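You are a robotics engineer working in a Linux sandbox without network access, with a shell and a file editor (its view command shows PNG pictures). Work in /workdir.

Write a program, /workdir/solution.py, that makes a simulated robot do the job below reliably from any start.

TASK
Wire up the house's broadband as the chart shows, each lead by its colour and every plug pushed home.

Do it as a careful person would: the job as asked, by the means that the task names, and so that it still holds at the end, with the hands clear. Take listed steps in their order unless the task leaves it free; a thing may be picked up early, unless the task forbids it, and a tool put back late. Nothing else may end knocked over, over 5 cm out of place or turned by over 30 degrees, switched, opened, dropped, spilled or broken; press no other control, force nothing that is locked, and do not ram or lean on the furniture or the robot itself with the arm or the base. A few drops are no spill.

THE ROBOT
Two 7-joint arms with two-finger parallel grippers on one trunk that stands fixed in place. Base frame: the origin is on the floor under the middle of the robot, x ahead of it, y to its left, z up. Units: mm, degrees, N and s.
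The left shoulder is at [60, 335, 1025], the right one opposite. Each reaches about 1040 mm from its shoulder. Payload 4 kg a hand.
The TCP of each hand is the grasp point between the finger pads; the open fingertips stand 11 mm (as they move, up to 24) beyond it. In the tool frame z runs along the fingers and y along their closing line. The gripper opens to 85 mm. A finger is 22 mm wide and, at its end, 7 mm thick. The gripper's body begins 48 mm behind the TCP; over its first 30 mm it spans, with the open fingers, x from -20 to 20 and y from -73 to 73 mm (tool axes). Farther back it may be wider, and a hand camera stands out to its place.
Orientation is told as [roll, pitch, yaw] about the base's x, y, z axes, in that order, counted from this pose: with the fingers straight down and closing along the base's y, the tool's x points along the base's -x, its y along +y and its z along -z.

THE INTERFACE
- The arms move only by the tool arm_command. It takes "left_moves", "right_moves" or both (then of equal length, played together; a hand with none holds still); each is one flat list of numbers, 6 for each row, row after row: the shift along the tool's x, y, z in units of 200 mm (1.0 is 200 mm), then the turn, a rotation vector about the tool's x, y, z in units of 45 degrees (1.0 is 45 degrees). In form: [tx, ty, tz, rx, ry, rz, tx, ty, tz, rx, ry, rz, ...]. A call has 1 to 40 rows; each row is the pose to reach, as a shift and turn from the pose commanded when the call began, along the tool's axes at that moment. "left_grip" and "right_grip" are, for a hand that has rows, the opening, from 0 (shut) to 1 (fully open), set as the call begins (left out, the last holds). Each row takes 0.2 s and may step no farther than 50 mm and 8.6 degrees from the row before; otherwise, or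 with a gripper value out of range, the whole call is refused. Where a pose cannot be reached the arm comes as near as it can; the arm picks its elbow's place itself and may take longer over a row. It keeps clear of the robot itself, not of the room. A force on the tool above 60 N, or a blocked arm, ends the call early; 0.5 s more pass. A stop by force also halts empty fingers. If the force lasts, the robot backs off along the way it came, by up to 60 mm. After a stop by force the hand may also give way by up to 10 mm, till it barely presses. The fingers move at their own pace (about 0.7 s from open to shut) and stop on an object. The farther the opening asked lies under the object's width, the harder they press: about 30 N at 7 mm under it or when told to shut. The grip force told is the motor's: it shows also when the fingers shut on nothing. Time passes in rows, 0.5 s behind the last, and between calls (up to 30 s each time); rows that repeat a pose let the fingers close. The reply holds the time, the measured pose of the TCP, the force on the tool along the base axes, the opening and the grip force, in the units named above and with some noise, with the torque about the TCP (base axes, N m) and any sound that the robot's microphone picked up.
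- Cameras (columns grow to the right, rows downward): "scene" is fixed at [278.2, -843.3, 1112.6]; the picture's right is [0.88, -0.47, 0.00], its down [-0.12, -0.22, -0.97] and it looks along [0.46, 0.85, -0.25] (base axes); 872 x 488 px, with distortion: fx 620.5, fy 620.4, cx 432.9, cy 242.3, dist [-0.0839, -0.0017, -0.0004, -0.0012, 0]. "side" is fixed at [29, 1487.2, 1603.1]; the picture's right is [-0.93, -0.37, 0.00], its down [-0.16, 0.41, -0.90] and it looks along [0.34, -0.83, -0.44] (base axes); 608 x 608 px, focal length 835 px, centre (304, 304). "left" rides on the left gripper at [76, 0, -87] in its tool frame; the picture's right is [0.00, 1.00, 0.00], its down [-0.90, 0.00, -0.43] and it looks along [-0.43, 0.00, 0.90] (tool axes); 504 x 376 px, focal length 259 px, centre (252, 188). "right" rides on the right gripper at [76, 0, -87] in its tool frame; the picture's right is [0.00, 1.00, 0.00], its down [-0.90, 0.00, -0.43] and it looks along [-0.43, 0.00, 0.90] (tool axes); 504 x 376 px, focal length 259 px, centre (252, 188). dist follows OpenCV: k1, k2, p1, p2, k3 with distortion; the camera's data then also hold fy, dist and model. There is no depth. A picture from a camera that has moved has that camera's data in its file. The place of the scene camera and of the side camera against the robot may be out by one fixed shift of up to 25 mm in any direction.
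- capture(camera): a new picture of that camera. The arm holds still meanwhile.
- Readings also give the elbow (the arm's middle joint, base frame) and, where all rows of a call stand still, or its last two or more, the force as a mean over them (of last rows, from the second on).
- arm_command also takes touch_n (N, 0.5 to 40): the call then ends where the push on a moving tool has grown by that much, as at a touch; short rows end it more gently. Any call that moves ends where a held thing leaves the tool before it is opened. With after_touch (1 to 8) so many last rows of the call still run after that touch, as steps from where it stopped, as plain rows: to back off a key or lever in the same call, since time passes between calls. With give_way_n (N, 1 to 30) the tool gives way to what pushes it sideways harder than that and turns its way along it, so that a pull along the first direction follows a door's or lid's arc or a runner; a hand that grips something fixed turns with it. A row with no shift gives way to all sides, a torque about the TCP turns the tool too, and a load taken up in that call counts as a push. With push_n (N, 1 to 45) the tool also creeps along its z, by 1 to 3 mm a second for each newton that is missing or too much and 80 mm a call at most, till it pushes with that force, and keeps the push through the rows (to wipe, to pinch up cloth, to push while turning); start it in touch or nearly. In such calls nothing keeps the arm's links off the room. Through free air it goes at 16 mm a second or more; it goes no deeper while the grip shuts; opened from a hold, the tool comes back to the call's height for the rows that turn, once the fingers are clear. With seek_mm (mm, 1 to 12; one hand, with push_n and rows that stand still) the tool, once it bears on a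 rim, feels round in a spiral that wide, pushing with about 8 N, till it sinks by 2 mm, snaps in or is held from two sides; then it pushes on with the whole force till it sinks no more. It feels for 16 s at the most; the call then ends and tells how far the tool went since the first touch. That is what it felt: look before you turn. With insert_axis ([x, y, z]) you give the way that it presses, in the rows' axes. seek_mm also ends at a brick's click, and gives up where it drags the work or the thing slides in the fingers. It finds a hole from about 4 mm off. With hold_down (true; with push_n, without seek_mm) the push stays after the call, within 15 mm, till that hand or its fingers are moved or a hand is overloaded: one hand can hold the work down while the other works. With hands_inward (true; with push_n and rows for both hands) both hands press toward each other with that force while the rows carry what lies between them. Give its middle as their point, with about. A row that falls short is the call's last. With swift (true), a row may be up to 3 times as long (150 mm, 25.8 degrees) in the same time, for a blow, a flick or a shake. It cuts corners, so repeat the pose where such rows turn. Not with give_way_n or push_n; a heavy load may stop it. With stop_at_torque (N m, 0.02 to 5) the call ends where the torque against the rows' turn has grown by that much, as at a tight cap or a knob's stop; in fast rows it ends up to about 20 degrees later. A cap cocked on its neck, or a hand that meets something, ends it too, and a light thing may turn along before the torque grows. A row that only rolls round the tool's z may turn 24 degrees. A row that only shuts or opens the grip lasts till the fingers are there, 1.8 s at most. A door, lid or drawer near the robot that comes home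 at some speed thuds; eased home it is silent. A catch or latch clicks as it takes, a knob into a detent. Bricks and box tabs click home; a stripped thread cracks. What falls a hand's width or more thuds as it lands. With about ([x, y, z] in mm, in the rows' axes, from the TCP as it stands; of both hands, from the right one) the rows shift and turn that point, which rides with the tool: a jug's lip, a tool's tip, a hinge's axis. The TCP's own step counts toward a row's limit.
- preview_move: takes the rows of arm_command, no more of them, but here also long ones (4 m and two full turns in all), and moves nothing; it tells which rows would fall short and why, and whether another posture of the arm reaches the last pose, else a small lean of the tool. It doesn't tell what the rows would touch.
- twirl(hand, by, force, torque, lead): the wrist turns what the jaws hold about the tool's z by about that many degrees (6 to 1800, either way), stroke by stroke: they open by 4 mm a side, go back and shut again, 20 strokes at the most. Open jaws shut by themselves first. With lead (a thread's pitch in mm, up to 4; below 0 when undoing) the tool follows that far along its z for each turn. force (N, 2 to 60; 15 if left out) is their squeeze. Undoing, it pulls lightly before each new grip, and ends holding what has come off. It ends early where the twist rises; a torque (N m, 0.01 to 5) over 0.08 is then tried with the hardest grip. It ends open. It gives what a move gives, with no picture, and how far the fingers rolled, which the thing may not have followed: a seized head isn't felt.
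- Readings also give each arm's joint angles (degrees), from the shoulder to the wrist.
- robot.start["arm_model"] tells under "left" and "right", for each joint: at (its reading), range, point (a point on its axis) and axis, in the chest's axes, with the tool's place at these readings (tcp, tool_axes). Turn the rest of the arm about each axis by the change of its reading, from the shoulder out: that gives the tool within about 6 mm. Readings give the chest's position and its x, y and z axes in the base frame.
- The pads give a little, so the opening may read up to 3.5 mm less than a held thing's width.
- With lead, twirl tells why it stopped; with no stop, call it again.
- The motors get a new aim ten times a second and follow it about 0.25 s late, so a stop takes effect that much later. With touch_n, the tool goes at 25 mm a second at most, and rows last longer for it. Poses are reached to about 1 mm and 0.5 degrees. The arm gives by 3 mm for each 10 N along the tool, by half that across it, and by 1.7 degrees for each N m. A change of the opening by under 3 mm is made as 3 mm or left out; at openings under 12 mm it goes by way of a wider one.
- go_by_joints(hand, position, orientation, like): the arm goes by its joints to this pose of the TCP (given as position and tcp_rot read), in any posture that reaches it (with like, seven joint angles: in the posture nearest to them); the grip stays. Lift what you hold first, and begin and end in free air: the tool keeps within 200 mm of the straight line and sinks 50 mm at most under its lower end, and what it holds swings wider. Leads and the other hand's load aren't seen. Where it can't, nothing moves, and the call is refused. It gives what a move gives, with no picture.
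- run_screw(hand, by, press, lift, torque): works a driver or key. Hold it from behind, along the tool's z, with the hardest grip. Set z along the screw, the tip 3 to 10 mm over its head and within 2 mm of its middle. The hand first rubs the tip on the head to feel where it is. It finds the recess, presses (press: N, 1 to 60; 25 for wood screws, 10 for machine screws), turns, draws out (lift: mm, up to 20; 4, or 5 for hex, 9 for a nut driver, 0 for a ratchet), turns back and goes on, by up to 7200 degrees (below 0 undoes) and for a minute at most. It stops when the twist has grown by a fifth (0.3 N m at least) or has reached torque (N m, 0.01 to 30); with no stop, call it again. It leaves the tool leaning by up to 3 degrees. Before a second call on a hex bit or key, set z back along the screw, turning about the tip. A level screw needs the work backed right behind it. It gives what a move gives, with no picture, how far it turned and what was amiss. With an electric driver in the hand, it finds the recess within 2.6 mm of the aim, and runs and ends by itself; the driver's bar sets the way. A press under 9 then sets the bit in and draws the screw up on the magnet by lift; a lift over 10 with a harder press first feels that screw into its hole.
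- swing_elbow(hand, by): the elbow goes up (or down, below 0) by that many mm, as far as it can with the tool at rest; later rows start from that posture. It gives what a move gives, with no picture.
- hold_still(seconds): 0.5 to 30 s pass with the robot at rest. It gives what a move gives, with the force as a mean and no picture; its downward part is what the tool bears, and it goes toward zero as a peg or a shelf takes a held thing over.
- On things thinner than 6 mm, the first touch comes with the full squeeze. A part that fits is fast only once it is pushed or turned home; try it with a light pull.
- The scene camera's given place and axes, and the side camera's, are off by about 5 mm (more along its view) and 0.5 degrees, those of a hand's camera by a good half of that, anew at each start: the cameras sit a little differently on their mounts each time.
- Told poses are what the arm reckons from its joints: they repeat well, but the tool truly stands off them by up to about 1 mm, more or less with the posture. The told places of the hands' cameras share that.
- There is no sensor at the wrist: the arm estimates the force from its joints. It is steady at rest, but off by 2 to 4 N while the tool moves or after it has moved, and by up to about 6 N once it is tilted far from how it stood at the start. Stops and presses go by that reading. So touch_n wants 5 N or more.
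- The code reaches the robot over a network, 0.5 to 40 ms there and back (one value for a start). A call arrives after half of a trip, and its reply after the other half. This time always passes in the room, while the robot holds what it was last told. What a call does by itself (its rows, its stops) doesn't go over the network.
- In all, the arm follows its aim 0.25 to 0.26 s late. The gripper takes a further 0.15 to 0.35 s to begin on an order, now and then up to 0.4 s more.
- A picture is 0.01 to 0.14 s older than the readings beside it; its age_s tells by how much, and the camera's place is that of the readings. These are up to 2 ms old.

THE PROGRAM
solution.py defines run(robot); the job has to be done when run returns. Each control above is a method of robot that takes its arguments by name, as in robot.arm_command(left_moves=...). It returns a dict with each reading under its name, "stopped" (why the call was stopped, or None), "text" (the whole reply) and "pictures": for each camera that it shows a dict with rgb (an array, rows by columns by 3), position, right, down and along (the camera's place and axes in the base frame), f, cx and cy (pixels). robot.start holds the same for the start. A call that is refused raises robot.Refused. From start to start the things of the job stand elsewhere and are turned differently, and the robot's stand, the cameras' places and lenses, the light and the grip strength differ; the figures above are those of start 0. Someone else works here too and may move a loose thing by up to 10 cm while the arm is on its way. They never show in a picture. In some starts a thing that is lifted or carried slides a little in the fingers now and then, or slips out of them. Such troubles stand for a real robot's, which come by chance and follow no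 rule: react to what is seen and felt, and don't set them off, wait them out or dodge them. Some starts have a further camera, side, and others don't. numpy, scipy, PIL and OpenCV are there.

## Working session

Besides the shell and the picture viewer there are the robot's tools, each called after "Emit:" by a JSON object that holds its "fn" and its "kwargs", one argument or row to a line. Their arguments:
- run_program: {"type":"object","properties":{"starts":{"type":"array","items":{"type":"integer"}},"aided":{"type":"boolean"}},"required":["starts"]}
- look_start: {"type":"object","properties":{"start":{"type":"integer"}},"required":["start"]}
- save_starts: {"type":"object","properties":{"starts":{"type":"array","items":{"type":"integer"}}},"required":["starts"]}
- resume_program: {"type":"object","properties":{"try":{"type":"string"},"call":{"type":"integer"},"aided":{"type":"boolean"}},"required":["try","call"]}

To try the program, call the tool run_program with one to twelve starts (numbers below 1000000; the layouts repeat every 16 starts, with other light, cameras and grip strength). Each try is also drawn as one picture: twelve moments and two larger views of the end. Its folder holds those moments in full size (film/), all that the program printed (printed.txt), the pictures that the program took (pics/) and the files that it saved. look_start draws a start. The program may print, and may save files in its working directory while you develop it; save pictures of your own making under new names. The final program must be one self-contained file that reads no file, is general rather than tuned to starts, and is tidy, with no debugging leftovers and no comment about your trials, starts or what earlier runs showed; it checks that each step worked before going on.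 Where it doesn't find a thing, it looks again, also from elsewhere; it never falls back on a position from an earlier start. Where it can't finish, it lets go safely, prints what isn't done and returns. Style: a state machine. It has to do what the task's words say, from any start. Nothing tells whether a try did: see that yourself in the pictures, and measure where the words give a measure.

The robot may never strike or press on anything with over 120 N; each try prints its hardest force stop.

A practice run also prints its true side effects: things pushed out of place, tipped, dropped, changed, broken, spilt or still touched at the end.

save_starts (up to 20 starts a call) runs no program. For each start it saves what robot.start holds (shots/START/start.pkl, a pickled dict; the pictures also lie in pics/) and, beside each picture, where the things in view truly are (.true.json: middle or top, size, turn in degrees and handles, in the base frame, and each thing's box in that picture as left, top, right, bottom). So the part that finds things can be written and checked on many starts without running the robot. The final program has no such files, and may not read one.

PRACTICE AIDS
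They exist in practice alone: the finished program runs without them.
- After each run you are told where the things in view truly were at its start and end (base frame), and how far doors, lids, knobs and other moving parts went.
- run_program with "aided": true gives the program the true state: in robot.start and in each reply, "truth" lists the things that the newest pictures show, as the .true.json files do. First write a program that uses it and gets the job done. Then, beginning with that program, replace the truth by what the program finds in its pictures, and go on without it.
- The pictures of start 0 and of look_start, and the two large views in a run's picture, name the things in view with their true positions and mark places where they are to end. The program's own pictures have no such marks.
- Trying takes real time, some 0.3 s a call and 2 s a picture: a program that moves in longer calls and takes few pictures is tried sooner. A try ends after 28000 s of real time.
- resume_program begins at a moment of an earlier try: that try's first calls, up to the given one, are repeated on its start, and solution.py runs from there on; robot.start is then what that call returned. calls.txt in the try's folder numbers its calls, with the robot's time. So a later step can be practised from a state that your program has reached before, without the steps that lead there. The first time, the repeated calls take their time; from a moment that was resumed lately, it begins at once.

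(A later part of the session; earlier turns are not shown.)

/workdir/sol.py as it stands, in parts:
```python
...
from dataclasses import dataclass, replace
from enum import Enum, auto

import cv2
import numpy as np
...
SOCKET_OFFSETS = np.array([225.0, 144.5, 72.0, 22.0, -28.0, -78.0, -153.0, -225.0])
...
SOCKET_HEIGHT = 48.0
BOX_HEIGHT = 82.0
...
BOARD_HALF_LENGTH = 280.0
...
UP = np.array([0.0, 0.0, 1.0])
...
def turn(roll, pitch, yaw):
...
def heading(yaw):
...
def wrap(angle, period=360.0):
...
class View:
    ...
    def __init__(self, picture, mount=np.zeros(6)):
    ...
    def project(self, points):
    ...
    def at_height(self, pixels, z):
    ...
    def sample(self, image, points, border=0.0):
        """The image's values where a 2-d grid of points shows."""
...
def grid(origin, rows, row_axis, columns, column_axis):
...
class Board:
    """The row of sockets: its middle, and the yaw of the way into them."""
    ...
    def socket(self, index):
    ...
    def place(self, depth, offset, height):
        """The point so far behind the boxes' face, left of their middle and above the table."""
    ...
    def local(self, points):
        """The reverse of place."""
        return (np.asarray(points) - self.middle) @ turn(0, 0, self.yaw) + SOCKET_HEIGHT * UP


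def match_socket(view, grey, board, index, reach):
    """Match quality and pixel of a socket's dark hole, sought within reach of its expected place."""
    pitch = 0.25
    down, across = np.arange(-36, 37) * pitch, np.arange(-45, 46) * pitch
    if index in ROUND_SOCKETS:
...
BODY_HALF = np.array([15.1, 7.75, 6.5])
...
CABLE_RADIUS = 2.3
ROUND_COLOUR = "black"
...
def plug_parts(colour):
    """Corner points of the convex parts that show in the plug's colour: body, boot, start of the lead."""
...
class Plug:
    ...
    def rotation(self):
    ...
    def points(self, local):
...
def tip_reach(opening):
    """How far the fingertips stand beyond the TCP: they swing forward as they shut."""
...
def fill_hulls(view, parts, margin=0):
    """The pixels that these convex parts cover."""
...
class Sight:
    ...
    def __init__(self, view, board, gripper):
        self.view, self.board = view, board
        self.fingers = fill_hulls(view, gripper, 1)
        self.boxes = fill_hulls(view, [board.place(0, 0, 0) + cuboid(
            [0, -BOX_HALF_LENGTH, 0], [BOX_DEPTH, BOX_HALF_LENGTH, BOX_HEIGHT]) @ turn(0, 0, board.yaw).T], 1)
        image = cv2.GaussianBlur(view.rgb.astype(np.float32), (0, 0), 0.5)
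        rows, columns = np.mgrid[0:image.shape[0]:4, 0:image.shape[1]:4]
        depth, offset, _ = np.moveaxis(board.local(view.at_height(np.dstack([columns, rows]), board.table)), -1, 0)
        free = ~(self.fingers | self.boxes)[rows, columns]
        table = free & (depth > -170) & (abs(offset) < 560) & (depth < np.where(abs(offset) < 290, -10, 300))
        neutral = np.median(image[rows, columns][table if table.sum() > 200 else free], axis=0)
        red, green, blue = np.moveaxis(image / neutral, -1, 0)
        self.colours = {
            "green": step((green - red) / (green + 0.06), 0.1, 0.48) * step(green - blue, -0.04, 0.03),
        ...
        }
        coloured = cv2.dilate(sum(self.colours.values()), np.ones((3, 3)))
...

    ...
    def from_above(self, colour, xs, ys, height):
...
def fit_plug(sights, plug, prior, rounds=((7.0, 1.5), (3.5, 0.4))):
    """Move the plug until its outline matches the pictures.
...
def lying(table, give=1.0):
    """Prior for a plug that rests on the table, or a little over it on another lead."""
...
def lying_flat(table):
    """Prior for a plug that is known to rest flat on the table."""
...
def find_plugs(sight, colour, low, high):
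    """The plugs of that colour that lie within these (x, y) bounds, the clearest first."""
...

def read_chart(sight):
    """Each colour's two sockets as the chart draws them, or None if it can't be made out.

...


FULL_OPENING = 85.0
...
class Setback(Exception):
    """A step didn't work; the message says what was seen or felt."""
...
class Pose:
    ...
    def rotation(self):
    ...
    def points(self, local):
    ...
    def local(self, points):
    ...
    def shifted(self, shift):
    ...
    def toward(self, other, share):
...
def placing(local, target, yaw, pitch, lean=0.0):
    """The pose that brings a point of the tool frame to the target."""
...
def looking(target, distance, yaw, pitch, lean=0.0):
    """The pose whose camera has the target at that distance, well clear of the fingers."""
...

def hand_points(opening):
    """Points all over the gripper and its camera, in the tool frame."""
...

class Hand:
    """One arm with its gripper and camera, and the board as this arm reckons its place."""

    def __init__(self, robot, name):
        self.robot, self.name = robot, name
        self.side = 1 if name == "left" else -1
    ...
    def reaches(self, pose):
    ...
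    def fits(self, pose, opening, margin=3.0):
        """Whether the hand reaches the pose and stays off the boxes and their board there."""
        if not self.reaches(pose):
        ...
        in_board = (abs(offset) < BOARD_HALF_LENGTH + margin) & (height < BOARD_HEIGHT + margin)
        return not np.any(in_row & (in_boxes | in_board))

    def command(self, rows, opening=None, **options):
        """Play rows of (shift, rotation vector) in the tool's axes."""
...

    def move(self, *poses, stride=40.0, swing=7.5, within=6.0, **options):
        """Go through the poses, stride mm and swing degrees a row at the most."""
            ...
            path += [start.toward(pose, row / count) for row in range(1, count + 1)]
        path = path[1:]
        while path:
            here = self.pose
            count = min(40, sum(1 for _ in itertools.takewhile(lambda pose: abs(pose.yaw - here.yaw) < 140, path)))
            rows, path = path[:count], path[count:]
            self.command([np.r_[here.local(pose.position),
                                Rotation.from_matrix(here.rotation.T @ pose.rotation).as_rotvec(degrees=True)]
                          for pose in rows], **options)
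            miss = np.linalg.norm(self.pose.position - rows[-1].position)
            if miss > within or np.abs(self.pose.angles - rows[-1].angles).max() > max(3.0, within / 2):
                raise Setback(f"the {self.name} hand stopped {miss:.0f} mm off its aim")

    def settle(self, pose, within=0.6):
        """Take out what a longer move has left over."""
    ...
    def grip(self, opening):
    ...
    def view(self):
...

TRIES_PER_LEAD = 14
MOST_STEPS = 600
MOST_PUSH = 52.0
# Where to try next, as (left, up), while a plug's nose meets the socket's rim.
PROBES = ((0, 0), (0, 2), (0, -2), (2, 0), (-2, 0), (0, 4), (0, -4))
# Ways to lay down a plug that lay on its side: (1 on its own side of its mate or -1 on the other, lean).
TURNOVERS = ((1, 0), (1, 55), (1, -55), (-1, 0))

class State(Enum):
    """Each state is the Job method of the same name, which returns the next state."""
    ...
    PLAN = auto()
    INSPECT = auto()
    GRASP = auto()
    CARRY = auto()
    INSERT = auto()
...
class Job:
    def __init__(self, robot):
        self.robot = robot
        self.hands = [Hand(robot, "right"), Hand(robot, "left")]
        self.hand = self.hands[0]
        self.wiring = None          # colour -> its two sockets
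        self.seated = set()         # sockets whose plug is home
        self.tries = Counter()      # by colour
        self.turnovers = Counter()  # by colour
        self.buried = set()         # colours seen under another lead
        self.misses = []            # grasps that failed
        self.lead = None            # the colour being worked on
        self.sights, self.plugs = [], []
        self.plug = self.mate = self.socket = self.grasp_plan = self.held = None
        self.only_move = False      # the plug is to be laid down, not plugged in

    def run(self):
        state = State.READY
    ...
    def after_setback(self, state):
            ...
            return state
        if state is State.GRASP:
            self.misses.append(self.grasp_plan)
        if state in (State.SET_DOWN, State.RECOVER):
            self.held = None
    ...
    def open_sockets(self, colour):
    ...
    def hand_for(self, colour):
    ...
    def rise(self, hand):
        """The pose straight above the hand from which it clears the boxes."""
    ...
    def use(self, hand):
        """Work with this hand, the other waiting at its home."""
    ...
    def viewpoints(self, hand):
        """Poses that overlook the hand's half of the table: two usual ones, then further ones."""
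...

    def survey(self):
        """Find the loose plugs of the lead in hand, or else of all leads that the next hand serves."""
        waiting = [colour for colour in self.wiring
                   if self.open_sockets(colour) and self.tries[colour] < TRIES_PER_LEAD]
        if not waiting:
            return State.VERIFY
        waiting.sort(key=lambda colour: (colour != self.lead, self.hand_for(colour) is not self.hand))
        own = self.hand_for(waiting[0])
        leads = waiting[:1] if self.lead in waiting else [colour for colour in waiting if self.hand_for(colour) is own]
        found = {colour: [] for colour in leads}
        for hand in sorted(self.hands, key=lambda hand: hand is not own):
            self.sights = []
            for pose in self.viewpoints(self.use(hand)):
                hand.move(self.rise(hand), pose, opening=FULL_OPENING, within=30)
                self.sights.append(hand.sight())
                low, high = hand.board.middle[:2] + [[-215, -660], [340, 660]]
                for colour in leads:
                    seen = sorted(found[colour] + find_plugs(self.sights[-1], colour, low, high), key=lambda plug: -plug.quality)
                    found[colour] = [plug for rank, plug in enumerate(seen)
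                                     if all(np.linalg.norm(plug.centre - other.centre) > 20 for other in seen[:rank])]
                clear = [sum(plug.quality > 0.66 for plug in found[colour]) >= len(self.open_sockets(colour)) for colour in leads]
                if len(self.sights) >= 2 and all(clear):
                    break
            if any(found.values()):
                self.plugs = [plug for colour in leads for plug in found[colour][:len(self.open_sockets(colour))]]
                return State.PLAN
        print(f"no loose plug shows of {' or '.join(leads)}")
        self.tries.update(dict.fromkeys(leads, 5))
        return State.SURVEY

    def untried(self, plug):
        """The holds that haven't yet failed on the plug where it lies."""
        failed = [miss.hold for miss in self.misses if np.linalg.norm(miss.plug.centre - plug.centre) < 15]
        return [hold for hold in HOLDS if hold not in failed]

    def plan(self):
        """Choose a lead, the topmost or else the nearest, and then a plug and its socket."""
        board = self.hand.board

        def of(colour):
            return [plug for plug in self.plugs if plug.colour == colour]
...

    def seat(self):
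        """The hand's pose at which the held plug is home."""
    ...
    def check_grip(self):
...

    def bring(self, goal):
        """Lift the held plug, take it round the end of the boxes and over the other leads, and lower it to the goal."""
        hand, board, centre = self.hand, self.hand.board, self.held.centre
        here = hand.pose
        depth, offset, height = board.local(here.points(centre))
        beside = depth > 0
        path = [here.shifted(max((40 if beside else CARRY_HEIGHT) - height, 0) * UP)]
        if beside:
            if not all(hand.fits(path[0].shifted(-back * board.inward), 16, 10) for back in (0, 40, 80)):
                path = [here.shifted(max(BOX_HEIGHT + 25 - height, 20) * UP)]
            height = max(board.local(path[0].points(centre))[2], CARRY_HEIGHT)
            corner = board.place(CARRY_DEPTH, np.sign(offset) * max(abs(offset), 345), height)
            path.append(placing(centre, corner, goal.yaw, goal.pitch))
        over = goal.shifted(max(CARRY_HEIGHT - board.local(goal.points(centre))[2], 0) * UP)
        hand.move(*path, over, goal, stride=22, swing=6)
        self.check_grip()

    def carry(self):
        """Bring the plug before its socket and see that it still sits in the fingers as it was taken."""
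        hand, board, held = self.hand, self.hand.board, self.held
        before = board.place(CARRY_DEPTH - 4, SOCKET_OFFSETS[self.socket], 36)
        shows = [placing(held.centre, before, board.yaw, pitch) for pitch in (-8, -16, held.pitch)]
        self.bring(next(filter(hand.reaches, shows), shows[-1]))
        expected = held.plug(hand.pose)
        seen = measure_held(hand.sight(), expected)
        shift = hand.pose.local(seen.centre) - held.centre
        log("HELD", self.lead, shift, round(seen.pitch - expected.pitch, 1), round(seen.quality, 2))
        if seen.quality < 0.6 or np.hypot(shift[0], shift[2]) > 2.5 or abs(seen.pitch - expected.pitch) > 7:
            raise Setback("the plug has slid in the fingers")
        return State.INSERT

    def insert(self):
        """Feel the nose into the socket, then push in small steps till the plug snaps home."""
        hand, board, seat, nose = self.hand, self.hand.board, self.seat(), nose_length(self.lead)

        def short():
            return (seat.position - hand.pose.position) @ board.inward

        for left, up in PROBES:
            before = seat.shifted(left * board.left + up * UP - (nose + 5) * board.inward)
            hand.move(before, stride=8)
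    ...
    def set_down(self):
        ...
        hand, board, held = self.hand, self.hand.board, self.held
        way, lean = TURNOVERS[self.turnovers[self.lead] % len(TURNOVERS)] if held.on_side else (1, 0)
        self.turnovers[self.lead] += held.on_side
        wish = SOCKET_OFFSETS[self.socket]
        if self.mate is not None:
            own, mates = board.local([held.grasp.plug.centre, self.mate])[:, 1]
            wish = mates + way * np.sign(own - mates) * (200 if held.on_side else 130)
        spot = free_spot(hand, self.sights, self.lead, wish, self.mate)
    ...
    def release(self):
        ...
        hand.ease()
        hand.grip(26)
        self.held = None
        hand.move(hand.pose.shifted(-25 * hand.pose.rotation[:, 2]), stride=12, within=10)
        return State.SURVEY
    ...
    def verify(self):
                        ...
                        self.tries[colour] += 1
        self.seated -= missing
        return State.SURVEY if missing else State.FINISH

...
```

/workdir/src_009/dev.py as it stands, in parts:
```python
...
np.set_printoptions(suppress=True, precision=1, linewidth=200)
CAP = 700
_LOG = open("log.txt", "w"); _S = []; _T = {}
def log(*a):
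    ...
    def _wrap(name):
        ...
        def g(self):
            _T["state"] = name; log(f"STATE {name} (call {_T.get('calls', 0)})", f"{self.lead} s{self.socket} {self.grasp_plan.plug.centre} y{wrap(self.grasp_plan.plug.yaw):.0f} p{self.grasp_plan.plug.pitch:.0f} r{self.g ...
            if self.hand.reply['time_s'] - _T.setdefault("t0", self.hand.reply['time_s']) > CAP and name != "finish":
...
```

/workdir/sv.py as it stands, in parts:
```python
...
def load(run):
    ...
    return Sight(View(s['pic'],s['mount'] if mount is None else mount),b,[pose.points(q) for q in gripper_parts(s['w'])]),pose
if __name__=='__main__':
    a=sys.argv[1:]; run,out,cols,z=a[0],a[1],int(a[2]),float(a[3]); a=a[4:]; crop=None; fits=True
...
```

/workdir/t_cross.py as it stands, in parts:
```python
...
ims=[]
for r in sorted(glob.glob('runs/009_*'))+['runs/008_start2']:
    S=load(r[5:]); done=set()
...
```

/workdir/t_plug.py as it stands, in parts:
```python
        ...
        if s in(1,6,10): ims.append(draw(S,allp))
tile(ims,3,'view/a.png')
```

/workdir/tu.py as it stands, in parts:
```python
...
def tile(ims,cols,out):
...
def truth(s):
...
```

```bash
cd /workdir
cat > src/p5_grasp.py <<'E'


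HOVER_HEIGHT = 45.0
SAFE_HEIGHT = 135.0
INSERTION_PITCHES = (-40.0, -7.0)


@dataclass(frozen=True)
class Hold:
    """Where the fingers take a plug: how far along it, how wide they come down, how far over the table."""
    along: float
    opening: float
    clearance: float
    swerve: float       # how far the hand's yaw may be off the plug's; the shutting fingers turn it true
    pitch: float        # the best one
    cost: float

    @property
    def by_lead(self):
        return self.along < -BODY_HALF[0]


WIDE = Hold(-1.0, 36.0, 1.0, 24, -18, 0.0)
NARROW = Hold(-1.0, 25.0, 1.0, 12, -18, 0.3)
OVER_CABLES = Hold(-1.0, 25.0, 5.4, 12, -10, 3.0)
# A hold by the lead only serves to pull the plug out into the open.
BY_BOOT = Hold(-35.0, 19.0, 1.0, 12, -8, 7.0)
BY_CABLE = Hold(-56.0, 22.0, 0.8, 24, -8, 8.0)
HOLDS = (WIDE, NARROW, OVER_CABLES, BY_BOOT, BY_CABLE)


@dataclass
class Grasp:
    """A way to take a plug. A backward grasp has the hand facing the plug's lead."""
    plug: Plug
    hold: Hold
    pose: Pose
    backward: bool

    @property
    def hover(self):
        return self.pose.shifted(HOVER_HEIGHT * UP)


@dataclass
class Held:
    """A plug in the fingers: its centre in the tool frame, and the hand's pitch at which it is level."""
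    grasp: Grasp
    centre: np.ndarray
    pitch: float
    width: float

    @property
    def askew(self):
        """Whether a square plug is gripped by other faces than its sides."""
        return self.grasp.plug.colour != ROUND_COLOUR and not self.grasp.hold.by_lead and not 14.8 < self.width < 17.2

    @property
    def insertable(self):
        return (INSERTION_PITCHES[0] <= self.pitch <= INSERTION_PITCHES[1]
                and not (self.askew or self.grasp.backward or self.grasp.hold.by_lead))

    def pose(self, target, yaw, lean=0.0):
        return placing(self.centre, target, yaw, self.pitch, lean)

    def plug(self, pose):
        return Plug(self.grasp.plug.colour, pose.points(self.centre), pose.yaw, pose.pitch - self.pitch)


def grasps(plug, holds, table):
    """All ways to take the plug by these holds, the best first."""
    roll = wrap(plug.roll, 180)
    rolled = plug.colour != ROUND_COLOUR and 12 < abs(roll) < 62
    ways = []
    for hold, way, swerve, lean, pitch in itertools.product(
            holds, (1, -1), (0, -12, 12, -24, 24), (0, -6, 6, -12, 12, -24, 24), (-18, -23, -28, -33, -39, -14, -10, -4, 3, 11, 19)):
        if abs(swerve) <= hold.swerve:
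            level = pitch - way * plug.pitch
            best_lean = way * roll if rolled and not hold.by_lead else 0
            cost = (hold.cost + 9 * (way < 0) + abs(swerve) / 14 + abs(lean - best_lean) / 6 + abs(level - hold.pitch) / 12
                    + 3 * (not hold.by_lead and not INSERTION_PITCHES[0] + 1 < level < INSERTION_PITCHES[1] - 1))
            ways.append((cost, hold, way, swerve, lean, pitch))
    for _, hold, way, swerve, lean, pitch in sorted(ways, key=lambda entry: entry[0]):
        middle = plug.points([hold.along, 0, 0])
        leaning = (hold.opening / 2 + 6) * abs(np.sin(np.radians(lean)))
        lowest = max(table + hold.clearance + leaning, middle[2] - (9.0 if hold.by_lead else 5.5))
        if lowest < middle[2] + (-3.0 if hold.by_lead else 0.5):
            tip = np.r_[middle[:2], lowest + 11 * abs(np.sin(np.radians(pitch - way * plug.pitch)))]
            tip[2] = max(tip[2], table + hold.clearance + leaning + 11 * abs(np.sin(np.radians(pitch))))
            pose = placing([0, 0, tip_reach(0)], tip, wrap(plug.yaw + swerve + 90 - 90 * way), pitch, lean)
            yield Grasp(plug, hold, pose, way < 0)


def crowding(sight, plug):
    """A test of whether, in this sight, another cable or plug lies in the way of a grasp's fingers."""
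    table = sight.board.table
    plug_itself = fill_hulls(sight.view, [plug.points(part) for part in plug_parts(plug.colour)], 3)
    cables = (np.max(list(sight.colours.values()), axis=0) * ~(sight.fingers | sight.boxes | plug_itself)).astype(np.float32)
    size = int(8 * sight.view.focal / np.linalg.norm(plug.centre - sight.view.position))
    plugs = cv2.morphologyEx(cables, cv2.MORPH_OPEN, np.ones((size, size), np.uint8))

    def crowded(grasp):
        hold, yaw = grasp.hold, grasp.pose.yaw
        things, height = (plugs, BODY_HALF[2]) if hold is OVER_CABLES else (cables, CABLE_RADIUS)
        across = np.arange(7.0 if hold.by_lead else 11.0, hold.opening / 2 + 9)
        middle = np.r_[plug.points([hold.along, 0, 0])[:2], table + height]
        zone = grid(middle, np.arange(-12.0, 12.1), heading(yaw), np.r_[-across, across], heading(yaw + 90))
        return (sight.view.sample(things, zone) > 0.7).sum() > 12
    return crowded


def plan_grasp(hand, plug, holds=HOLDS, sights=()):
    """The best grasp by these holds that the hand has room for, and that the sights show to be clear; or None."""
    tests = [crowding(sight, plug) for sight in sights]
    for grasp in grasps(plug, holds, hand.board.table):
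        if (all(hand.fits(grasp.pose.shifted(lift * UP), grasp.hold.opening) for lift in (0, HOVER_HEIGHT, SAFE_HEIGHT))
                and not any(crowded(grasp) for crowded in tests)):
            return grasp
    return None


def measure_held(sight, expected):
    """The held plug as the hand's camera shows it. The fingers fix its yaw and roll; it may slide and pitch."""
    pivot = [-3.0, 0.0, 2.0]
    ray = expected.points(pivot) - sight.view.position

    def prior(plug):
        return [(plug.points(pivot) - expected.points(pivot)) @ ray / np.linalg.norm(ray) / 0.02,
                (plug.yaw - expected.yaw) / 0.05, plug.roll / 0.05, (plug.pitch - expected.pitch) / 15]
    return fit_plug([sight], expected, prior, rounds=((7.0, 1.5), (4.0, 0.6), (3.5, 0.4)))


def free_spot(hand, sights, colour, wish, mate):
    """A bare place before the boxes to lay a plug down, as near the wished offset as may be."""
    board, pitch = hand.board, 4.0
    depths, offsets = np.arange(-200, 40, pitch), np.arange(-600, 600, pitch)
    places = grid(board.place(0, 0, 3), depths, board.inward, offsets, board.left)
    taken = np.zeros(places.shape[:2], bool)
    comes_along = np.linalg.norm((places - mate)[..., :2], axis=-1) > 110 if mate is not None else True
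    for sight in sights:
        own = sight.view.sample(cv2.dilate(sight.colours[colour], np.ones((7, 7))), places) > 0.25
        shown = sight.view.sample(cv2.dilate(sight.clutter.astype(np.float32), np.ones((2, 2))), places) > 0.5
        taken |= shown & ~(own & comes_along) & ((depths > -165) & (depths < -8))[:, None]
    room = cv2.distanceTransform((~taken).astype(np.uint8), cv2.DIST_L2, 5) * pitch
    costs = []
    for depth, offset in itertools.product((-48, -70, -92), np.arange(-500, 501, 10)):
        rows = np.searchsorted(depths, depth + np.array([-30, -15, 0, 15]))
        clearance = room[rows, np.searchsorted(offsets, offset)].min()
        costs.append((abs(offset - wish) + abs(depth + 48) + 12 * max(38 - clearance, 0), depth, offset))
    for _, depth, offset in sorted(costs):
        spot = board.place(depth, offset, BODY_HALF[2])
        if all(hand.fits(placing([0, 0, 21], spot, board.yaw, pitch), WIDE.opening) for pitch in (-10, -28)):
            return spot
    raise Setback("there is no place to lay the plug down")
E
python3 - <<'E'
p='/workdir/src/p3_plugs.py'; s=open(p).read()
s=s.replace('''def read_chart(sight):''','''def find_stretches(sight, colour, near, reach):
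    """Straight stretches of the lead that lie in the open, as (middle, yaw toward near), the nearest first."""
    pitch = 1.5
    xs, ys = (np.arange(middle - reach, middle + reach, pitch) for middle in near[:2])
    own = sight.from_above(colour, xs, ys, CABLE_RADIUS)
    anything = np.max([sight.from_above(name, xs, ys, CABLE_RADIUS) for name in sight.colours], axis=0)
    x, y = np.meshgrid(*[np.arange(-21, 21.1, pitch)] * 2, indexing="ij")
    scores = []
    for yaw in range(0, 180, 10):
        along, across, _ = np.moveaxis(abs(np.dstack([x, y, 0 * x]) @ turn(0, 0, yaw)), -1, 0)
        line, flanks = (along < 16) & (across < 1.2), (along < 12) & (across > 7) & (across < 19)
        scores.append(cv2.filter2D(own, -1, line / line.sum()) - 5 * cv2.filter2D(anything, -1, flanks / flanks.sum()))
    best = np.max(scores, axis=0)
    stretches = []
    for row, column in np.argwhere((best == cv2.dilate(best, np.ones((11, 11)))) & (best > 0.6)):
        middle, yaw = np.array([xs[row], ys[column], sight.board.table + CABLE_RADIUS]), 10.0 * np.argmax(scores, axis=0)[row, column]
        if sight.board.open_table(middle):
            stretches.append((middle, yaw if heading(yaw) @ (near - middle) > 0 else yaw - 180))
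    return sorted(stretches, key=lambda stretch: np.linalg.norm(stretch[0] - near))


def touching(sight, first, second):
    """Whether two leads touch or cross on the table."""
    places = grid(sight.board.place(0, 0, 4), np.arange(-180, 260, 1.5), sight.board.inward, np.arange(-640, 640, 1.5), sight.board.left)
    hidden = cv2.dilate((sight.fingers | sight.boxes).astype(np.uint8), np.ones((9, 9), np.uint8))
    masks = [cv2.dilate(sight.view.sample(sight.colours[colour] * (1 - hidden), places), np.ones((4, 4))) > 0.6
             for colour in (first, second)]
    return (masks[0] & masks[1] & sight.board.open_table(places)).sum() > 3


def read_chart(sight):''')
open(p,'w').write(s)

p='/workdir/src/p2_board.py'; s=open(p).read()
s=s.replace('''        return (np.asarray(points) - self.middle) @ turn(0, 0, self.yaw) + SOCKET_HEIGHT * UP
''','''        return (np.asarray(points) - self.middle) @ turn(0, 0, self.yaw) + SOCKET_HEIGHT * UP

    def open_table(self, points):
        """Whether the points lie over the table before or beside the board."""
        depth, offset, _ = np.moveaxis(self.local(points), -1, 0)
        return (depth > -170) & (abs(offset) < 620) & (depth < np.where(abs(offset) < BOARD_HALF_LENGTH + 10, -10, 280))
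''')
open(p,'w').write(s)
p='/workdir/src/p3_plugs.py'; s=open(p).read()
s=s.replace('''        depth, offset, _ = np.moveaxis(board.local(view.at_height(np.dstack([columns, rows]), board.table)), -1, 0)
        free = ~(self.fingers | self.boxes)[rows, columns]
        table = free & (depth > -170) & (abs(offset) < 560) & (depth < np.where(abs(offset) < 290, -10, 300))
''','''        free = ~(self.fingers | self.boxes)[rows, columns]
        table = free & board.open_table(view.at_height(np.dstack([columns, rows]), board.table))
''')
open(p,'w').write(s)

p='/workdir/src/p1_base.py'; s=open(p).read()
s=s.replace("from enum import Enum, auto\n","from enum import Enum, auto\nfrom functools import lru_cache\n")
open(p,'w').write(s)

p='/workdir/src/p4_hand.py'; s=open(p).read()
s=s.replace("def hand_points(opening):","@lru_cache\ndef hand_points(opening):")
s=s.replace("def __init__(self, robot, name):\n        self.robot, self.name = robot, name","def __init__(self, robot, name, seated):\n        self.robot, self.name, self.seated = robot, name, seated")
s=s.replace('''stays off the boxes and their board there."""''','''stays off the boxes, their board and the seated plugs there."""''')
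s=s.replace('''        return not np.any(in_row & (in_boxes | in_board))
''','''        at_plugs = offset[(depth > -50 - margin) & (depth < 0) & (height < SOCKET_HEIGHT + BODY_HALF[2] + margin)]
        return not (np.any(in_row & (in_boxes | in_board))
                    or any(np.any(abs(at_plugs - SOCKET_OFFSETS[socket]) < BODY_HALF[1] + margin) for socket in self.seated))
''')
a=s.index("        path = path[1:]\n"); b=s.index("    def settle(")
s=s[:a]+'''        path = path[1:]
        while path:
            here = self.pose
            count = min(40, sum(1 for _ in itertools.takewhile(lambda pose: abs(pose.yaw - here.yaw) < 140, path)))
            rows, path = path[:count], path[count:]
            self.command([np.r_[here.local(pose.position),
                                Rotation.from_matrix(here.rotation.T @ pose.rotation).as_rotvec(degrees=True)]
                          for pose in rows], **options)
            miss = np.linalg.norm(self.pose.position - rows[-1].position)
            if miss > within or np.abs(self.pose.angles - rows[-1].angles).max() > max(4.0, within / 2):
                raise Setback(f"the {self.name} hand stopped {miss:.0f} mm off its aim")

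'''+s[b:]
s=s.replace("stride=40.0, swing=7.5, within=6.0","stride=40.0, swing=7.5, within=9.0")
open(p,'w').write(s)

p='/workdir/src/p6_job.py'; s=open(p).read()
s=s.replace('''TRIES_PER_LEAD = 14
MOST_STEPS = 600
''','''TRIES_PER_LEAD = 18
MOST_STEPS = 700
CARRY_HEIGHT = 76.0
CARRY_DEPTH = -48.0
CORNER_OFFSET = 345.0
''')
s=s.replace('''# Ways to lay down a plug that lay on its side: (1 on its own side of its mate or -1 on the other, lean).
TURNOVERS = ((1, 0), (1, 55), (1, -55), (-1, 0))''','''# Ways to lay down a plug that didn't lie flat: (1 on its own side of its mate or -1 on the other, lean).
TURNOVERS = ((1, 0), (-1, 0), (1, 55), (1, -55))''')
s=s.replace("    INSPECT = auto()\n","    INSPECT = auto()\n    FIND_CABLE = auto()\n")
s=s.replace('''        self.hands = [Hand(robot, "right"), Hand(robot, "left")]
        self.hand = self.hands[0]
        self.wiring = None          # colour -> its two sockets
        self.seated = set()         # sockets whose plug is home
''','''        self.wiring = None          # colour -> its two sockets
        self.seated = set()         # sockets whose plug is home
        self.hands = [Hand(robot, "right", self.seated), Hand(robot, "left", self.seated)]
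        self.hand = self.hands[0]
''')
s=s.replace('''        self.buried = set()         # colours seen under another lead
        self.misses = []            # grasps that failed
''','''        self.misses = []            # (place, hold) of the grasps that failed since a lead was last moved
''')
s=s.replace('''        self.only_move = False      # the plug is to be laid down, not plugged in
''','''        self.only_move = False      # the plug is to be laid down, not plugged in
        self.retaken = False        # the last plug was laid down because it had slid
''')
s=s.replace('''        if state is State.GRASP:
            self.misses.append(self.grasp_plan)
''','''        if state is State.INSPECT:
            self.misses += [(self.plug.centre, hold) for hold in HOLDS]
        if state is State.GRASP:
            self.misses.append((self.grasp_plan.plug.centre, self.grasp_plan.hold))
''')
a=s.index("    def survey(self):"); b=s.index("    def seat(self):")
s=s[:a]+'''    def survey(self):
        """Find the loose plugs of the lead in hand, or else of all leads that the next hand serves."""
        waiting = [colour for colour in self.wiring
                   if self.open_sockets(colour) and self.tries[colour] < TRIES_PER_LEAD]
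        if not waiting:
            return State.VERIFY
        waiting.sort(key=lambda colour: (colour != self.lead, self.hand_for(colour) is not self.hand))
        own = self.hand_for(waiting[0])
        leads = waiting[:1] if self.lead in waiting else [colour for colour in waiting if self.hand_for(colour) is own]
        found = {colour: [] for colour in leads}
        for hand in sorted(self.hands, key=lambda hand: hand is not own):
            sights = []
            for pose in self.viewpoints(self.use(hand)):
                hand.move(self.rise(hand), pose, opening=FULL_OPENING, within=30)
                sights.append(hand.sight())
                low, high = hand.board.middle[:2] + [[-215, -660], [340, 660]]
                for colour in leads:
                    seen = sorted(found[colour] + find_plugs(sights[-1], colour, low, high), key=lambda plug: -plug.quality)
                    found[colour] = [plug for rank, plug in enumerate(seen)
                                     if all(np.linalg.norm(plug.centre - other.centre) > 20 for other in seen[:rank])]
                clear = [sum(plug.quality > 0.66 for plug in found[colour]) >= len(self.open_sockets(colour)) for colour in leads]
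                if len(sights) >= 2 and all(clear):
                    break
            if hand is own or any(found.values()):
                self.sights = sights
            if any(found.values()):
                break
        self.lead = self.first_lead(found)
        self.plugs = found[self.lead]
        return State.PLAN

    def first_lead(self, found):
        """The lead to wire next: the one with the freest way to the front; of two that touch, the inner one."""
        board = self.hand.board

        def way_to_go(colour):
            if not found[colour]:
                return np.inf
            depth, offset, _ = board.local(np.mean([plug.points([-115, 0, 0]) for plug in found[colour][:2]], axis=0))
            return depth + 1.5 * max(abs(offset), CORNER_OFFSET * (depth > 0))

        if any(touching(sight, *pair) for sight in self.sights for pair in itertools.combinations(found, 2)):
            return min(found, key=lambda colour: np.ptp(SOCKET_OFFSETS[self.wiring[colour]]))
        return min(found, key=way_to_go)

    def untried(self, plug, holds=HOLDS):
        """The holds that haven't yet failed on the plug where it lies."""
        failed = [hold for place, hold in self.misses if np.linalg.norm(place - plug.centre) < 15]
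        return [hold for hold in holds if hold not in failed]

    def plan(self):
        """Choose a plug and its socket. The inner plug goes first, to the far socket, so that the lead doesn't cross itself."""
        board, side = self.hand.board, self.hand_for(self.lead).side
        self.tries[self.lead] += 1
        sockets = sorted(self.open_sockets(self.lead), key=lambda socket: side * SOCKET_OFFSETS[socket])
        plugs = sorted(self.plugs[:len(sockets)], key=lambda plug: side * board.local(plug.centre)[1])
        seated = [board.socket(socket) for socket in self.wiring[self.lead] if socket in self.seated]
        self.socket = sockets[0]
        for plug, hand in itertools.product(plugs + self.plugs[len(sockets):], sorted(self.hands, key=lambda hand: hand.side != side)):
            self.grasp_plan = plan_grasp(hand, plug, self.untried(plug))
            if self.grasp_plan:
                self.plug, self.only_move = plug, plug is not plugs[0] and not seated
                self.mate = next(iter(seated + [other.centre for other in plugs if other is not plug]), None)
                self.use(hand)
                return State.INSPECT
        self.mate = next(iter(seated + [plug.centre for plug in plugs]), None)
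        return State.FIND_CABLE

    def inspect(self):
        """Look at the plug from aside and from just above it, and settle on a grasp."""
        hand, table, first = self.hand, self.hand.board.table, self.grasp_plan
        aside = [looking(self.plug.centre, 200, first.pose.yaw + swing, min(first.pose.pitch, -12) + dip)
                 for dip in (0, -8) for swing in (25 * hand.side, -25 * hand.side, 0)]
        start = next((pose for pose in aside if hand.fits(pose, WIDE.opening, 12)), first.hover.shifted(70 * UP))
        hand.move(start.shifted(max(table + SAFE_HEIGHT - start.position[2], 0) * UP), start, opening=WIDE.opening)
        sights = [hand.sight()]
        near = find_plugs(sights[0], self.lead, self.plug.centre[:2] - 25, self.plug.centre[:2] + 25)
        if not near:
            raise Setback("the plug is no longer where it was seen")
        plug = min(near, key=lambda other: np.linalg.norm(other.centre - self.plug.centre))
        self.approach(plan_grasp(hand, replace(plug, roll=0.0), [WIDE, NARROW]) or first)
        sights.append(hand.sight())
        plug = fit_plug(sights, plug, lying(table, 4))
        if plug.quality < 0.65:
            raise Setback("the two views of the plug don't agree")
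        if plug.lowest() < table + 1.2 and abs(plug.pitch) < 2.5 and (self.lead == ROUND_COLOUR or abs(wrap(plug.roll, 180)) < 12):
            plug = fit_plug(sights[1:], plug, lying_flat(table), rounds=((3.5, 0.4),))
        holds = self.untried(plug)
        self.grasp_plan = plan_grasp(hand, plug, holds, sights) or plan_grasp(hand, plug, holds)
        if self.grasp_plan is None:
            raise Setback("there is no room to take the plug")
        return State.GRASP

    def find_cable(self):
        """With no plug to be had, find a stretch of its cable to pull it out by."""
        hand = self.use(self.hand_for(self.lead))
        near = self.plugs[0].centre if self.plugs else hand.board.place(-170, 250 * hand.side, 0)

        def best_grasp(sights, reach):
            stretches = sorted((stretch for sight in sights for stretch in find_stretches(sight, self.lead, near, reach)),
                               key=lambda stretch: np.linalg.norm(stretch[0] - near))
            ends = (Plug(self.lead, middle - BY_CABLE.along * heading(yaw) + 4 * UP, yaw) for middle, yaw in stretches)
            plans = (plan_grasp(hand, end, self.untried(end, [BY_CABLE])) for end in ends)
            return next(filter(None, plans), None)

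        self.grasp_plan = best_grasp(self.sights, 150 if self.plugs else 400)
        if self.grasp_plan is None:
            self.tries[self.lead] += 4
            self.misses = []
            raise Setback("neither a plug nor its cable can be had")
        self.approach(self.grasp_plan)
        self.grasp_plan = best_grasp([hand.sight()], 150 if self.plugs else 400) or self.grasp_plan
        return State.GRASP

    def approach(self, grasp):
        """Hover over a grasp; from afar or with much turning, by way of the height that clears the boxes."""
        hand, here = self.hand, self.hand.pose
        steps = (here.toward(grasp.hover, share) for share in (0.2, 0.4, 0.6, 0.8))
        direct = all(hand.fits(pose, WIDE.opening) for pose in steps) and np.linalg.norm(here.position - grasp.hover.position) < 150
        by_way_of = [] if direct else [self.rise(hand), grasp.pose.shifted(SAFE_HEIGHT * UP)]
        hand.move(*by_way_of, grasp.hover, opening=grasp.hold.opening)

    def grasp(self):
        hand, grasp = self.hand, self.grasp_plan
        self.approach(grasp)
        hand.move(grasp.pose, stride=5, touch_n=6, within=2.5)
        hand.settle(grasp.pose, 1.0)
        hand.grip(0)
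        tilted = max(abs(grasp.plug.pitch), abs(wrap(grasp.plug.roll, 90)) / 2) > 6
        least, most = (1.2, 10.5) if grasp.hold.by_lead else (11.5, 14.5 if self.lead == ROUND_COLOUR else 21.5 if tilted else 17.5)
        if not least < hand.opening < most:
            raise Setback(f"the fingers shut to {hand.opening:.1f} mm, which isn't the plug's width")
        pose = hand.pose
        self.held = Held(grasp, pose.local(grasp.plug.centre) * [1, 0, 1],
                         pose.pitch - grasp.plug.pitch * (-1 if grasp.backward else 1), hand.opening)
        return State.CARRY if self.held.insertable and hand.reaches(self.seat()) and not self.only_move else State.SET_DOWN

'''+s[b:]
a=s.index("    def bring(self, goal):"); b=s.index("    def insert(self):")
s=s[:a]+'''    def bring(self, goal):
        """Take the held plug round the end of the boxes and over the other leads, and lower it to the goal.

        Beside the boxes it stays low, as a loop that is pushed back from above flips over.
        """
        hand, board, held = self.hand, self.hand.board, self.held
        here = hand.pose
        depth, offset, height = board.local(here.points(held.centre))
        goal_offset = board.local(goal.points(held.centre))[1]

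        def at(*place):
            return placing(held.centre, board.place(*place), goal.yaw, goal.pitch)

        def clear(start, end):
            return all(hand.fits(start.toward(end, share), round(held.width)) for share in np.linspace(0, 1, 9))

        path = [here.shifted(max(CARRY_HEIGHT - height, 0) * UP)]
        if depth > 0 or abs(offset) > CORNER_OFFSET - 30:
            corner = np.sign(offset) * max(abs(offset), CORNER_OFFSET * (depth > 0))
            for lift in (16, 45, BOX_HEIGHT + 20):
                path = [here.shifted(lift * UP), at(CARRY_DEPTH, corner, height + lift)]
                if clear(*path):
                    break
            if abs(goal_offset) < abs(corner) - 60:
                path.append(at(CARRY_DEPTH, corner - 60 * np.sign(corner), max(height + lift, CARRY_HEIGHT)))
        if abs(goal_offset) < CORNER_OFFSET - 30 or abs(offset) < CORNER_OFFSET - 30:
            path.append(goal.shifted(max(CARRY_HEIGHT - board.local(goal.points(held.centre))[2], 0) * UP))
        # A lead that is held somewhere along its length may come taut, so that move ends at a light pull.
        hand.move(*path, goal, stride=22, swing=6, **({"touch_n": 9} if held.grasp.hold is BY_CABLE else {}))
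        self.check_grip()

    def carry(self):
        """Bring the plug before its socket and see that it still sits in the fingers as it was taken."""
        hand, board, held = self.hand, self.hand.board, self.held
        before = board.place(CARRY_DEPTH - 4, SOCKET_OFFSETS[self.socket], 36)
        shows = [placing(held.centre, before, board.yaw, pitch) for pitch in (-10, -18, held.pitch)]
        self.bring(next(filter(hand.reaches, shows), shows[-1]))
        expected = held.plug(hand.pose)
        seen = measure_held(hand.sight(), expected)
        shift = hand.pose.local(seen.centre) - held.centre
        log("HELD", self.lead, shift, round(seen.pitch - expected.pitch, 1), round(seen.quality, 2))
        slid = max(np.hypot(shift[0], shift[2]) / 2.6, abs(seen.pitch - expected.pitch) / (9 if self.lead == ROUND_COLOUR else 5.5))
        self.retaken = seen.quality < 0.6 or slid > (2 if self.retaken else 1)
        if self.retaken:
            raise Setback("the plug has slid in the fingers")
        return State.INSERT

'''+s[b:]
s=s.replace('''        way, lean = TURNOVERS[self.turnovers[self.lead] % len(TURNOVERS)] if held.on_side else (1, 0)
        self.turnovers[self.lead] += held.on_side
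''','''        way, lean = 1, 0
        if held.askew:
            first = int(len(self.open_sockets(self.lead)) == 1)
            way, lean = TURNOVERS[(first + self.turnovers[self.socket]) % len(TURNOVERS)]
            self.turnovers[self.socket] += 1
''').replace("self.turnovers = Counter()  # by colour","self.turnovers = Counter()  # by socket")
s=s.replace("(200 if held.on_side else 130)","(190 if held.askew else 130)")
s=s.replace('''        hand.grip(26)
        self.held = None
        hand.move(hand.pose.shifted(-25''','''        hand.grip(26)
        self.held, self.misses = None, []
        hand.move(hand.pose.shifted(-25''')
s=s.replace("        self.seated -= missing\n","        self.seated.difference_update(missing)\n")
open(p,'w').write(s)
p='/workdir/src/dev.py'; s=open(p).read()
s=s.replace("hp{self.grasp_plan.pose.pitch} ","hp{self.grasp_plan.pose.pitch} sw{wrap(self.grasp_plan.pose.yaw - self.grasp_plan.plug.yaw, 180):.0f} l{self.grasp_plan.pose.lean} ").replace("CAP = 700","CAP = 800")
open(p,'w').write(s)
E
./build.sh && cat > t_plan.py <<'E'
from sv import *
import sol,time
class R: pass
def mkhand(start,name,board,seated=()):
    r=R(); r.start=pickle.load(open(f'shots/{start}/start.pkl','rb')); h=Hand(r,name,set(seated)); h.board=board; return h
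def show(g): return g and f"h{HOLDS.index(g.hold)} p{g.pose.pitch} sw{wrap(g.pose.yaw-g.plug.yaw,180):.0f} l{g.pose.lean}{' back'*g.backward}"
BY={0:0,1:50,2:-100,3:0,4:0,5:0,6:-50,7:0,9:0,10:50,12:-50,13:50,14:0}
if __name__=='__main__':
  for s,by in BY.items():
    b=Board(np.array([680,by,788.]),0); T={(t['name'],round(t['centre'][0]/9),round(t['centre'][1]/9)):t for t in truth(s) if 'plug' in t['name']}
    out=[]
    for c in ('black','yellow','green','blue'):
        t=min([t for t in T.values() if t['name'].startswith(c)],key=lambda t:abs(t['centre'][1]))
        h=mkhand(s,'left' if t['centre'][1]>0 else 'right',b); t0=time.time()
        g=plan_grasp(h,Plug(c,np.r_[t['centre'][:2],746.5],wrap(t['yaw']+90) if s else 0)); out.append(f"{c[:3]} {show(g)} {time.time()-t0:.1f}s")
    print(s,' | '.join(out))
  b=Board(np.array([680,0,788.]),0)
  print(show(plan_grasp(mkhand(3,'right',b,range(7)),Plug('blue',np.array([644.7,-202.8,746.5]),-51))))
  print(show(plan_grasp(mkhand(3,'right',b,[0,1,2,3,4,5,7]),Plug('green',np.array([650,-290.2,746.5]),-39))))
  t0=time.time(); print(show(plan_grasp(mkhand(3,'right',b,[0,1,2,3,4,5,7]),Plug('green',np.array([700,0,746.5]),-39))),time.time()-t0)
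  for r in sorted(glob.glob('runs/009_*'))+['runs/008_start2']:
    S=load(r[5:]); done=set()
    for i,s in enumerate(S):
        if s['state']=='survey' and s['hand'] not in done:
            done.add(s['hand']); pair=('yellow','black') if s['hand']=='left' else ('green','blue'); print(r[-2:],s['hand'][0],*[int(touching(sight(x)[0],*pair)) for x in S[i:i+2]],end=' | ')
  S=load('009_start25'); ims=[]
  for i in (23,24,25,27):
    si=sight(S[i])[0]; t0=time.time(); st=find_stretches(si,'black',np.array([670,290,746.]),150); im=si.view.rgb.copy()
    for m,y in st: cv2.arrowedLine(im,*[tuple(si.view.project(m+k*heading(y)).astype(int).tolist()) for k in (-8,8)],(255,0,0),1)
    ims.append(im[::-1,::-1]); print(len(st),time.time()-t0)
  tile(ims,2,'view/a.png')
E
python3 t_plan.py
```

```text
0 bla h0 p-18 sw-12 l0 0.0s | yel h0 p-18 sw0 l0 0.0s | gre h0 p-18 sw0 l0 0.0s | blu h0 p-18 sw0 l0 0.0s
1 bla h0 p-18 sw0 l0 0.0s | yel h0 p-18 sw0 l0 0.0s | gre h0 p-18 sw0 l0 0.0s | blu h0 p-18 sw0 l0 0.0s
2 bla h0 p-10 sw0 l0 0.0s | yel h0 p-18 sw0 l0 0.0s | gre h0 p-18 sw0 l0 0.0s | blu h0 p-28 sw0 l0 0.0s
3 bla h0 p-18 sw0 l-6 0.0s | yel h0 p-18 sw0 l0 0.0s | gre h0 p-18 sw0 l0 0.0s | blu h0 p-18 sw0 l0 0.0s
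4 bla h0 p-18 sw0 l0 0.0s | yel h0 p-18 sw0 l0 0.0s | gre h0 p-23 sw0 l0 0.0s | blu h0 p-18 sw0 l0 0.0s
5 bla h0 p-18 sw0 l0 0.0s | yel h0 p-28 sw0 l0 0.0s | gre h0 p-18 sw12 l0 0.0s | blu h0 p-23 sw0 l0 0.0s
6 bla h0 p-18 sw0 l0 0.0s | yel h0 p-28 sw-24 l-6 0.0s | gre h0 p-18 sw0 l0 0.0s | blu h0 p-23 sw0 l0 0.0s
7 bla h0 p-18 sw0 l0 0.0s | yel h0 p-23 sw-24 l0 0.0s | gre h0 p-18 sw0 l0 0.0s | blu h1 p-28 sw0 l0 0.0s
9 bla h0 p-18 sw0 l0 0.0s | yel h0 p-18 sw0 l0 0.0s | gre h0 p-18 sw0 l0 0.0s | blu h0 p-18 sw0 l0 0.0s
10 bla h0 p-18 sw-12 l-12 0.0s | yel h0 p-18 sw0 l0 0.0s | gre h0 p-23 sw24 l0 0.0s | blu h0 p-18 sw0 l0 0.0s
12 bla h0 p-18 sw0 l0 0.0s | yel h0 p-18 sw0 l0 0.0s | gre h1 p-18 sw12 l12 0.0s | blu h0 p-28 sw0 l0 0.0s
13 bla h1 p-18 sw0 l-6 0.0s | yel h0 p-28 sw0 l0 0.0s | gre h0 p-23 sw24 l6 0.0s | blu h0 p-18 sw0 l0 0.0s
14 bla h1 p-14 sw0 l0 0.0s | yel h0 p-33 sw0 l0 0.0s | gre h0 p-18 sw0 l0 0.0s | blu h0 p-28 sw0 l0 0.0s
h4 p-23 sw24 l0
h1 p-18 sw0 l6
None 0.15217375755310059
16 l 0 0 | 16 r 0 0 | 17 l 1 1 | 17 r 0 0 | 19 l 0 0 | 19 r 0 0 | 20 l 1 1 | 20 r 0 0 | 21 l 1 1 | 21 r 0 0 | 22 l 0 0 | 22 r 1 1 | 23 l 0 0 | 23 r 1 1 | 25 l 1 1 | 25 r 0 0 | 26 l 0 0 | 26 r 0 0 | 28 l 0 0 | 28 r 0 0 | 29 l 0 0 | 29 r 0 0 | 30 l 0 0 | 30 r 0 0 | t2 l 1 1 | t2 r 0 0 | 4 0.07567644119262695
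5 0.08194375038146973
0 0.07332372665405273
4 0.07572674751281738
```

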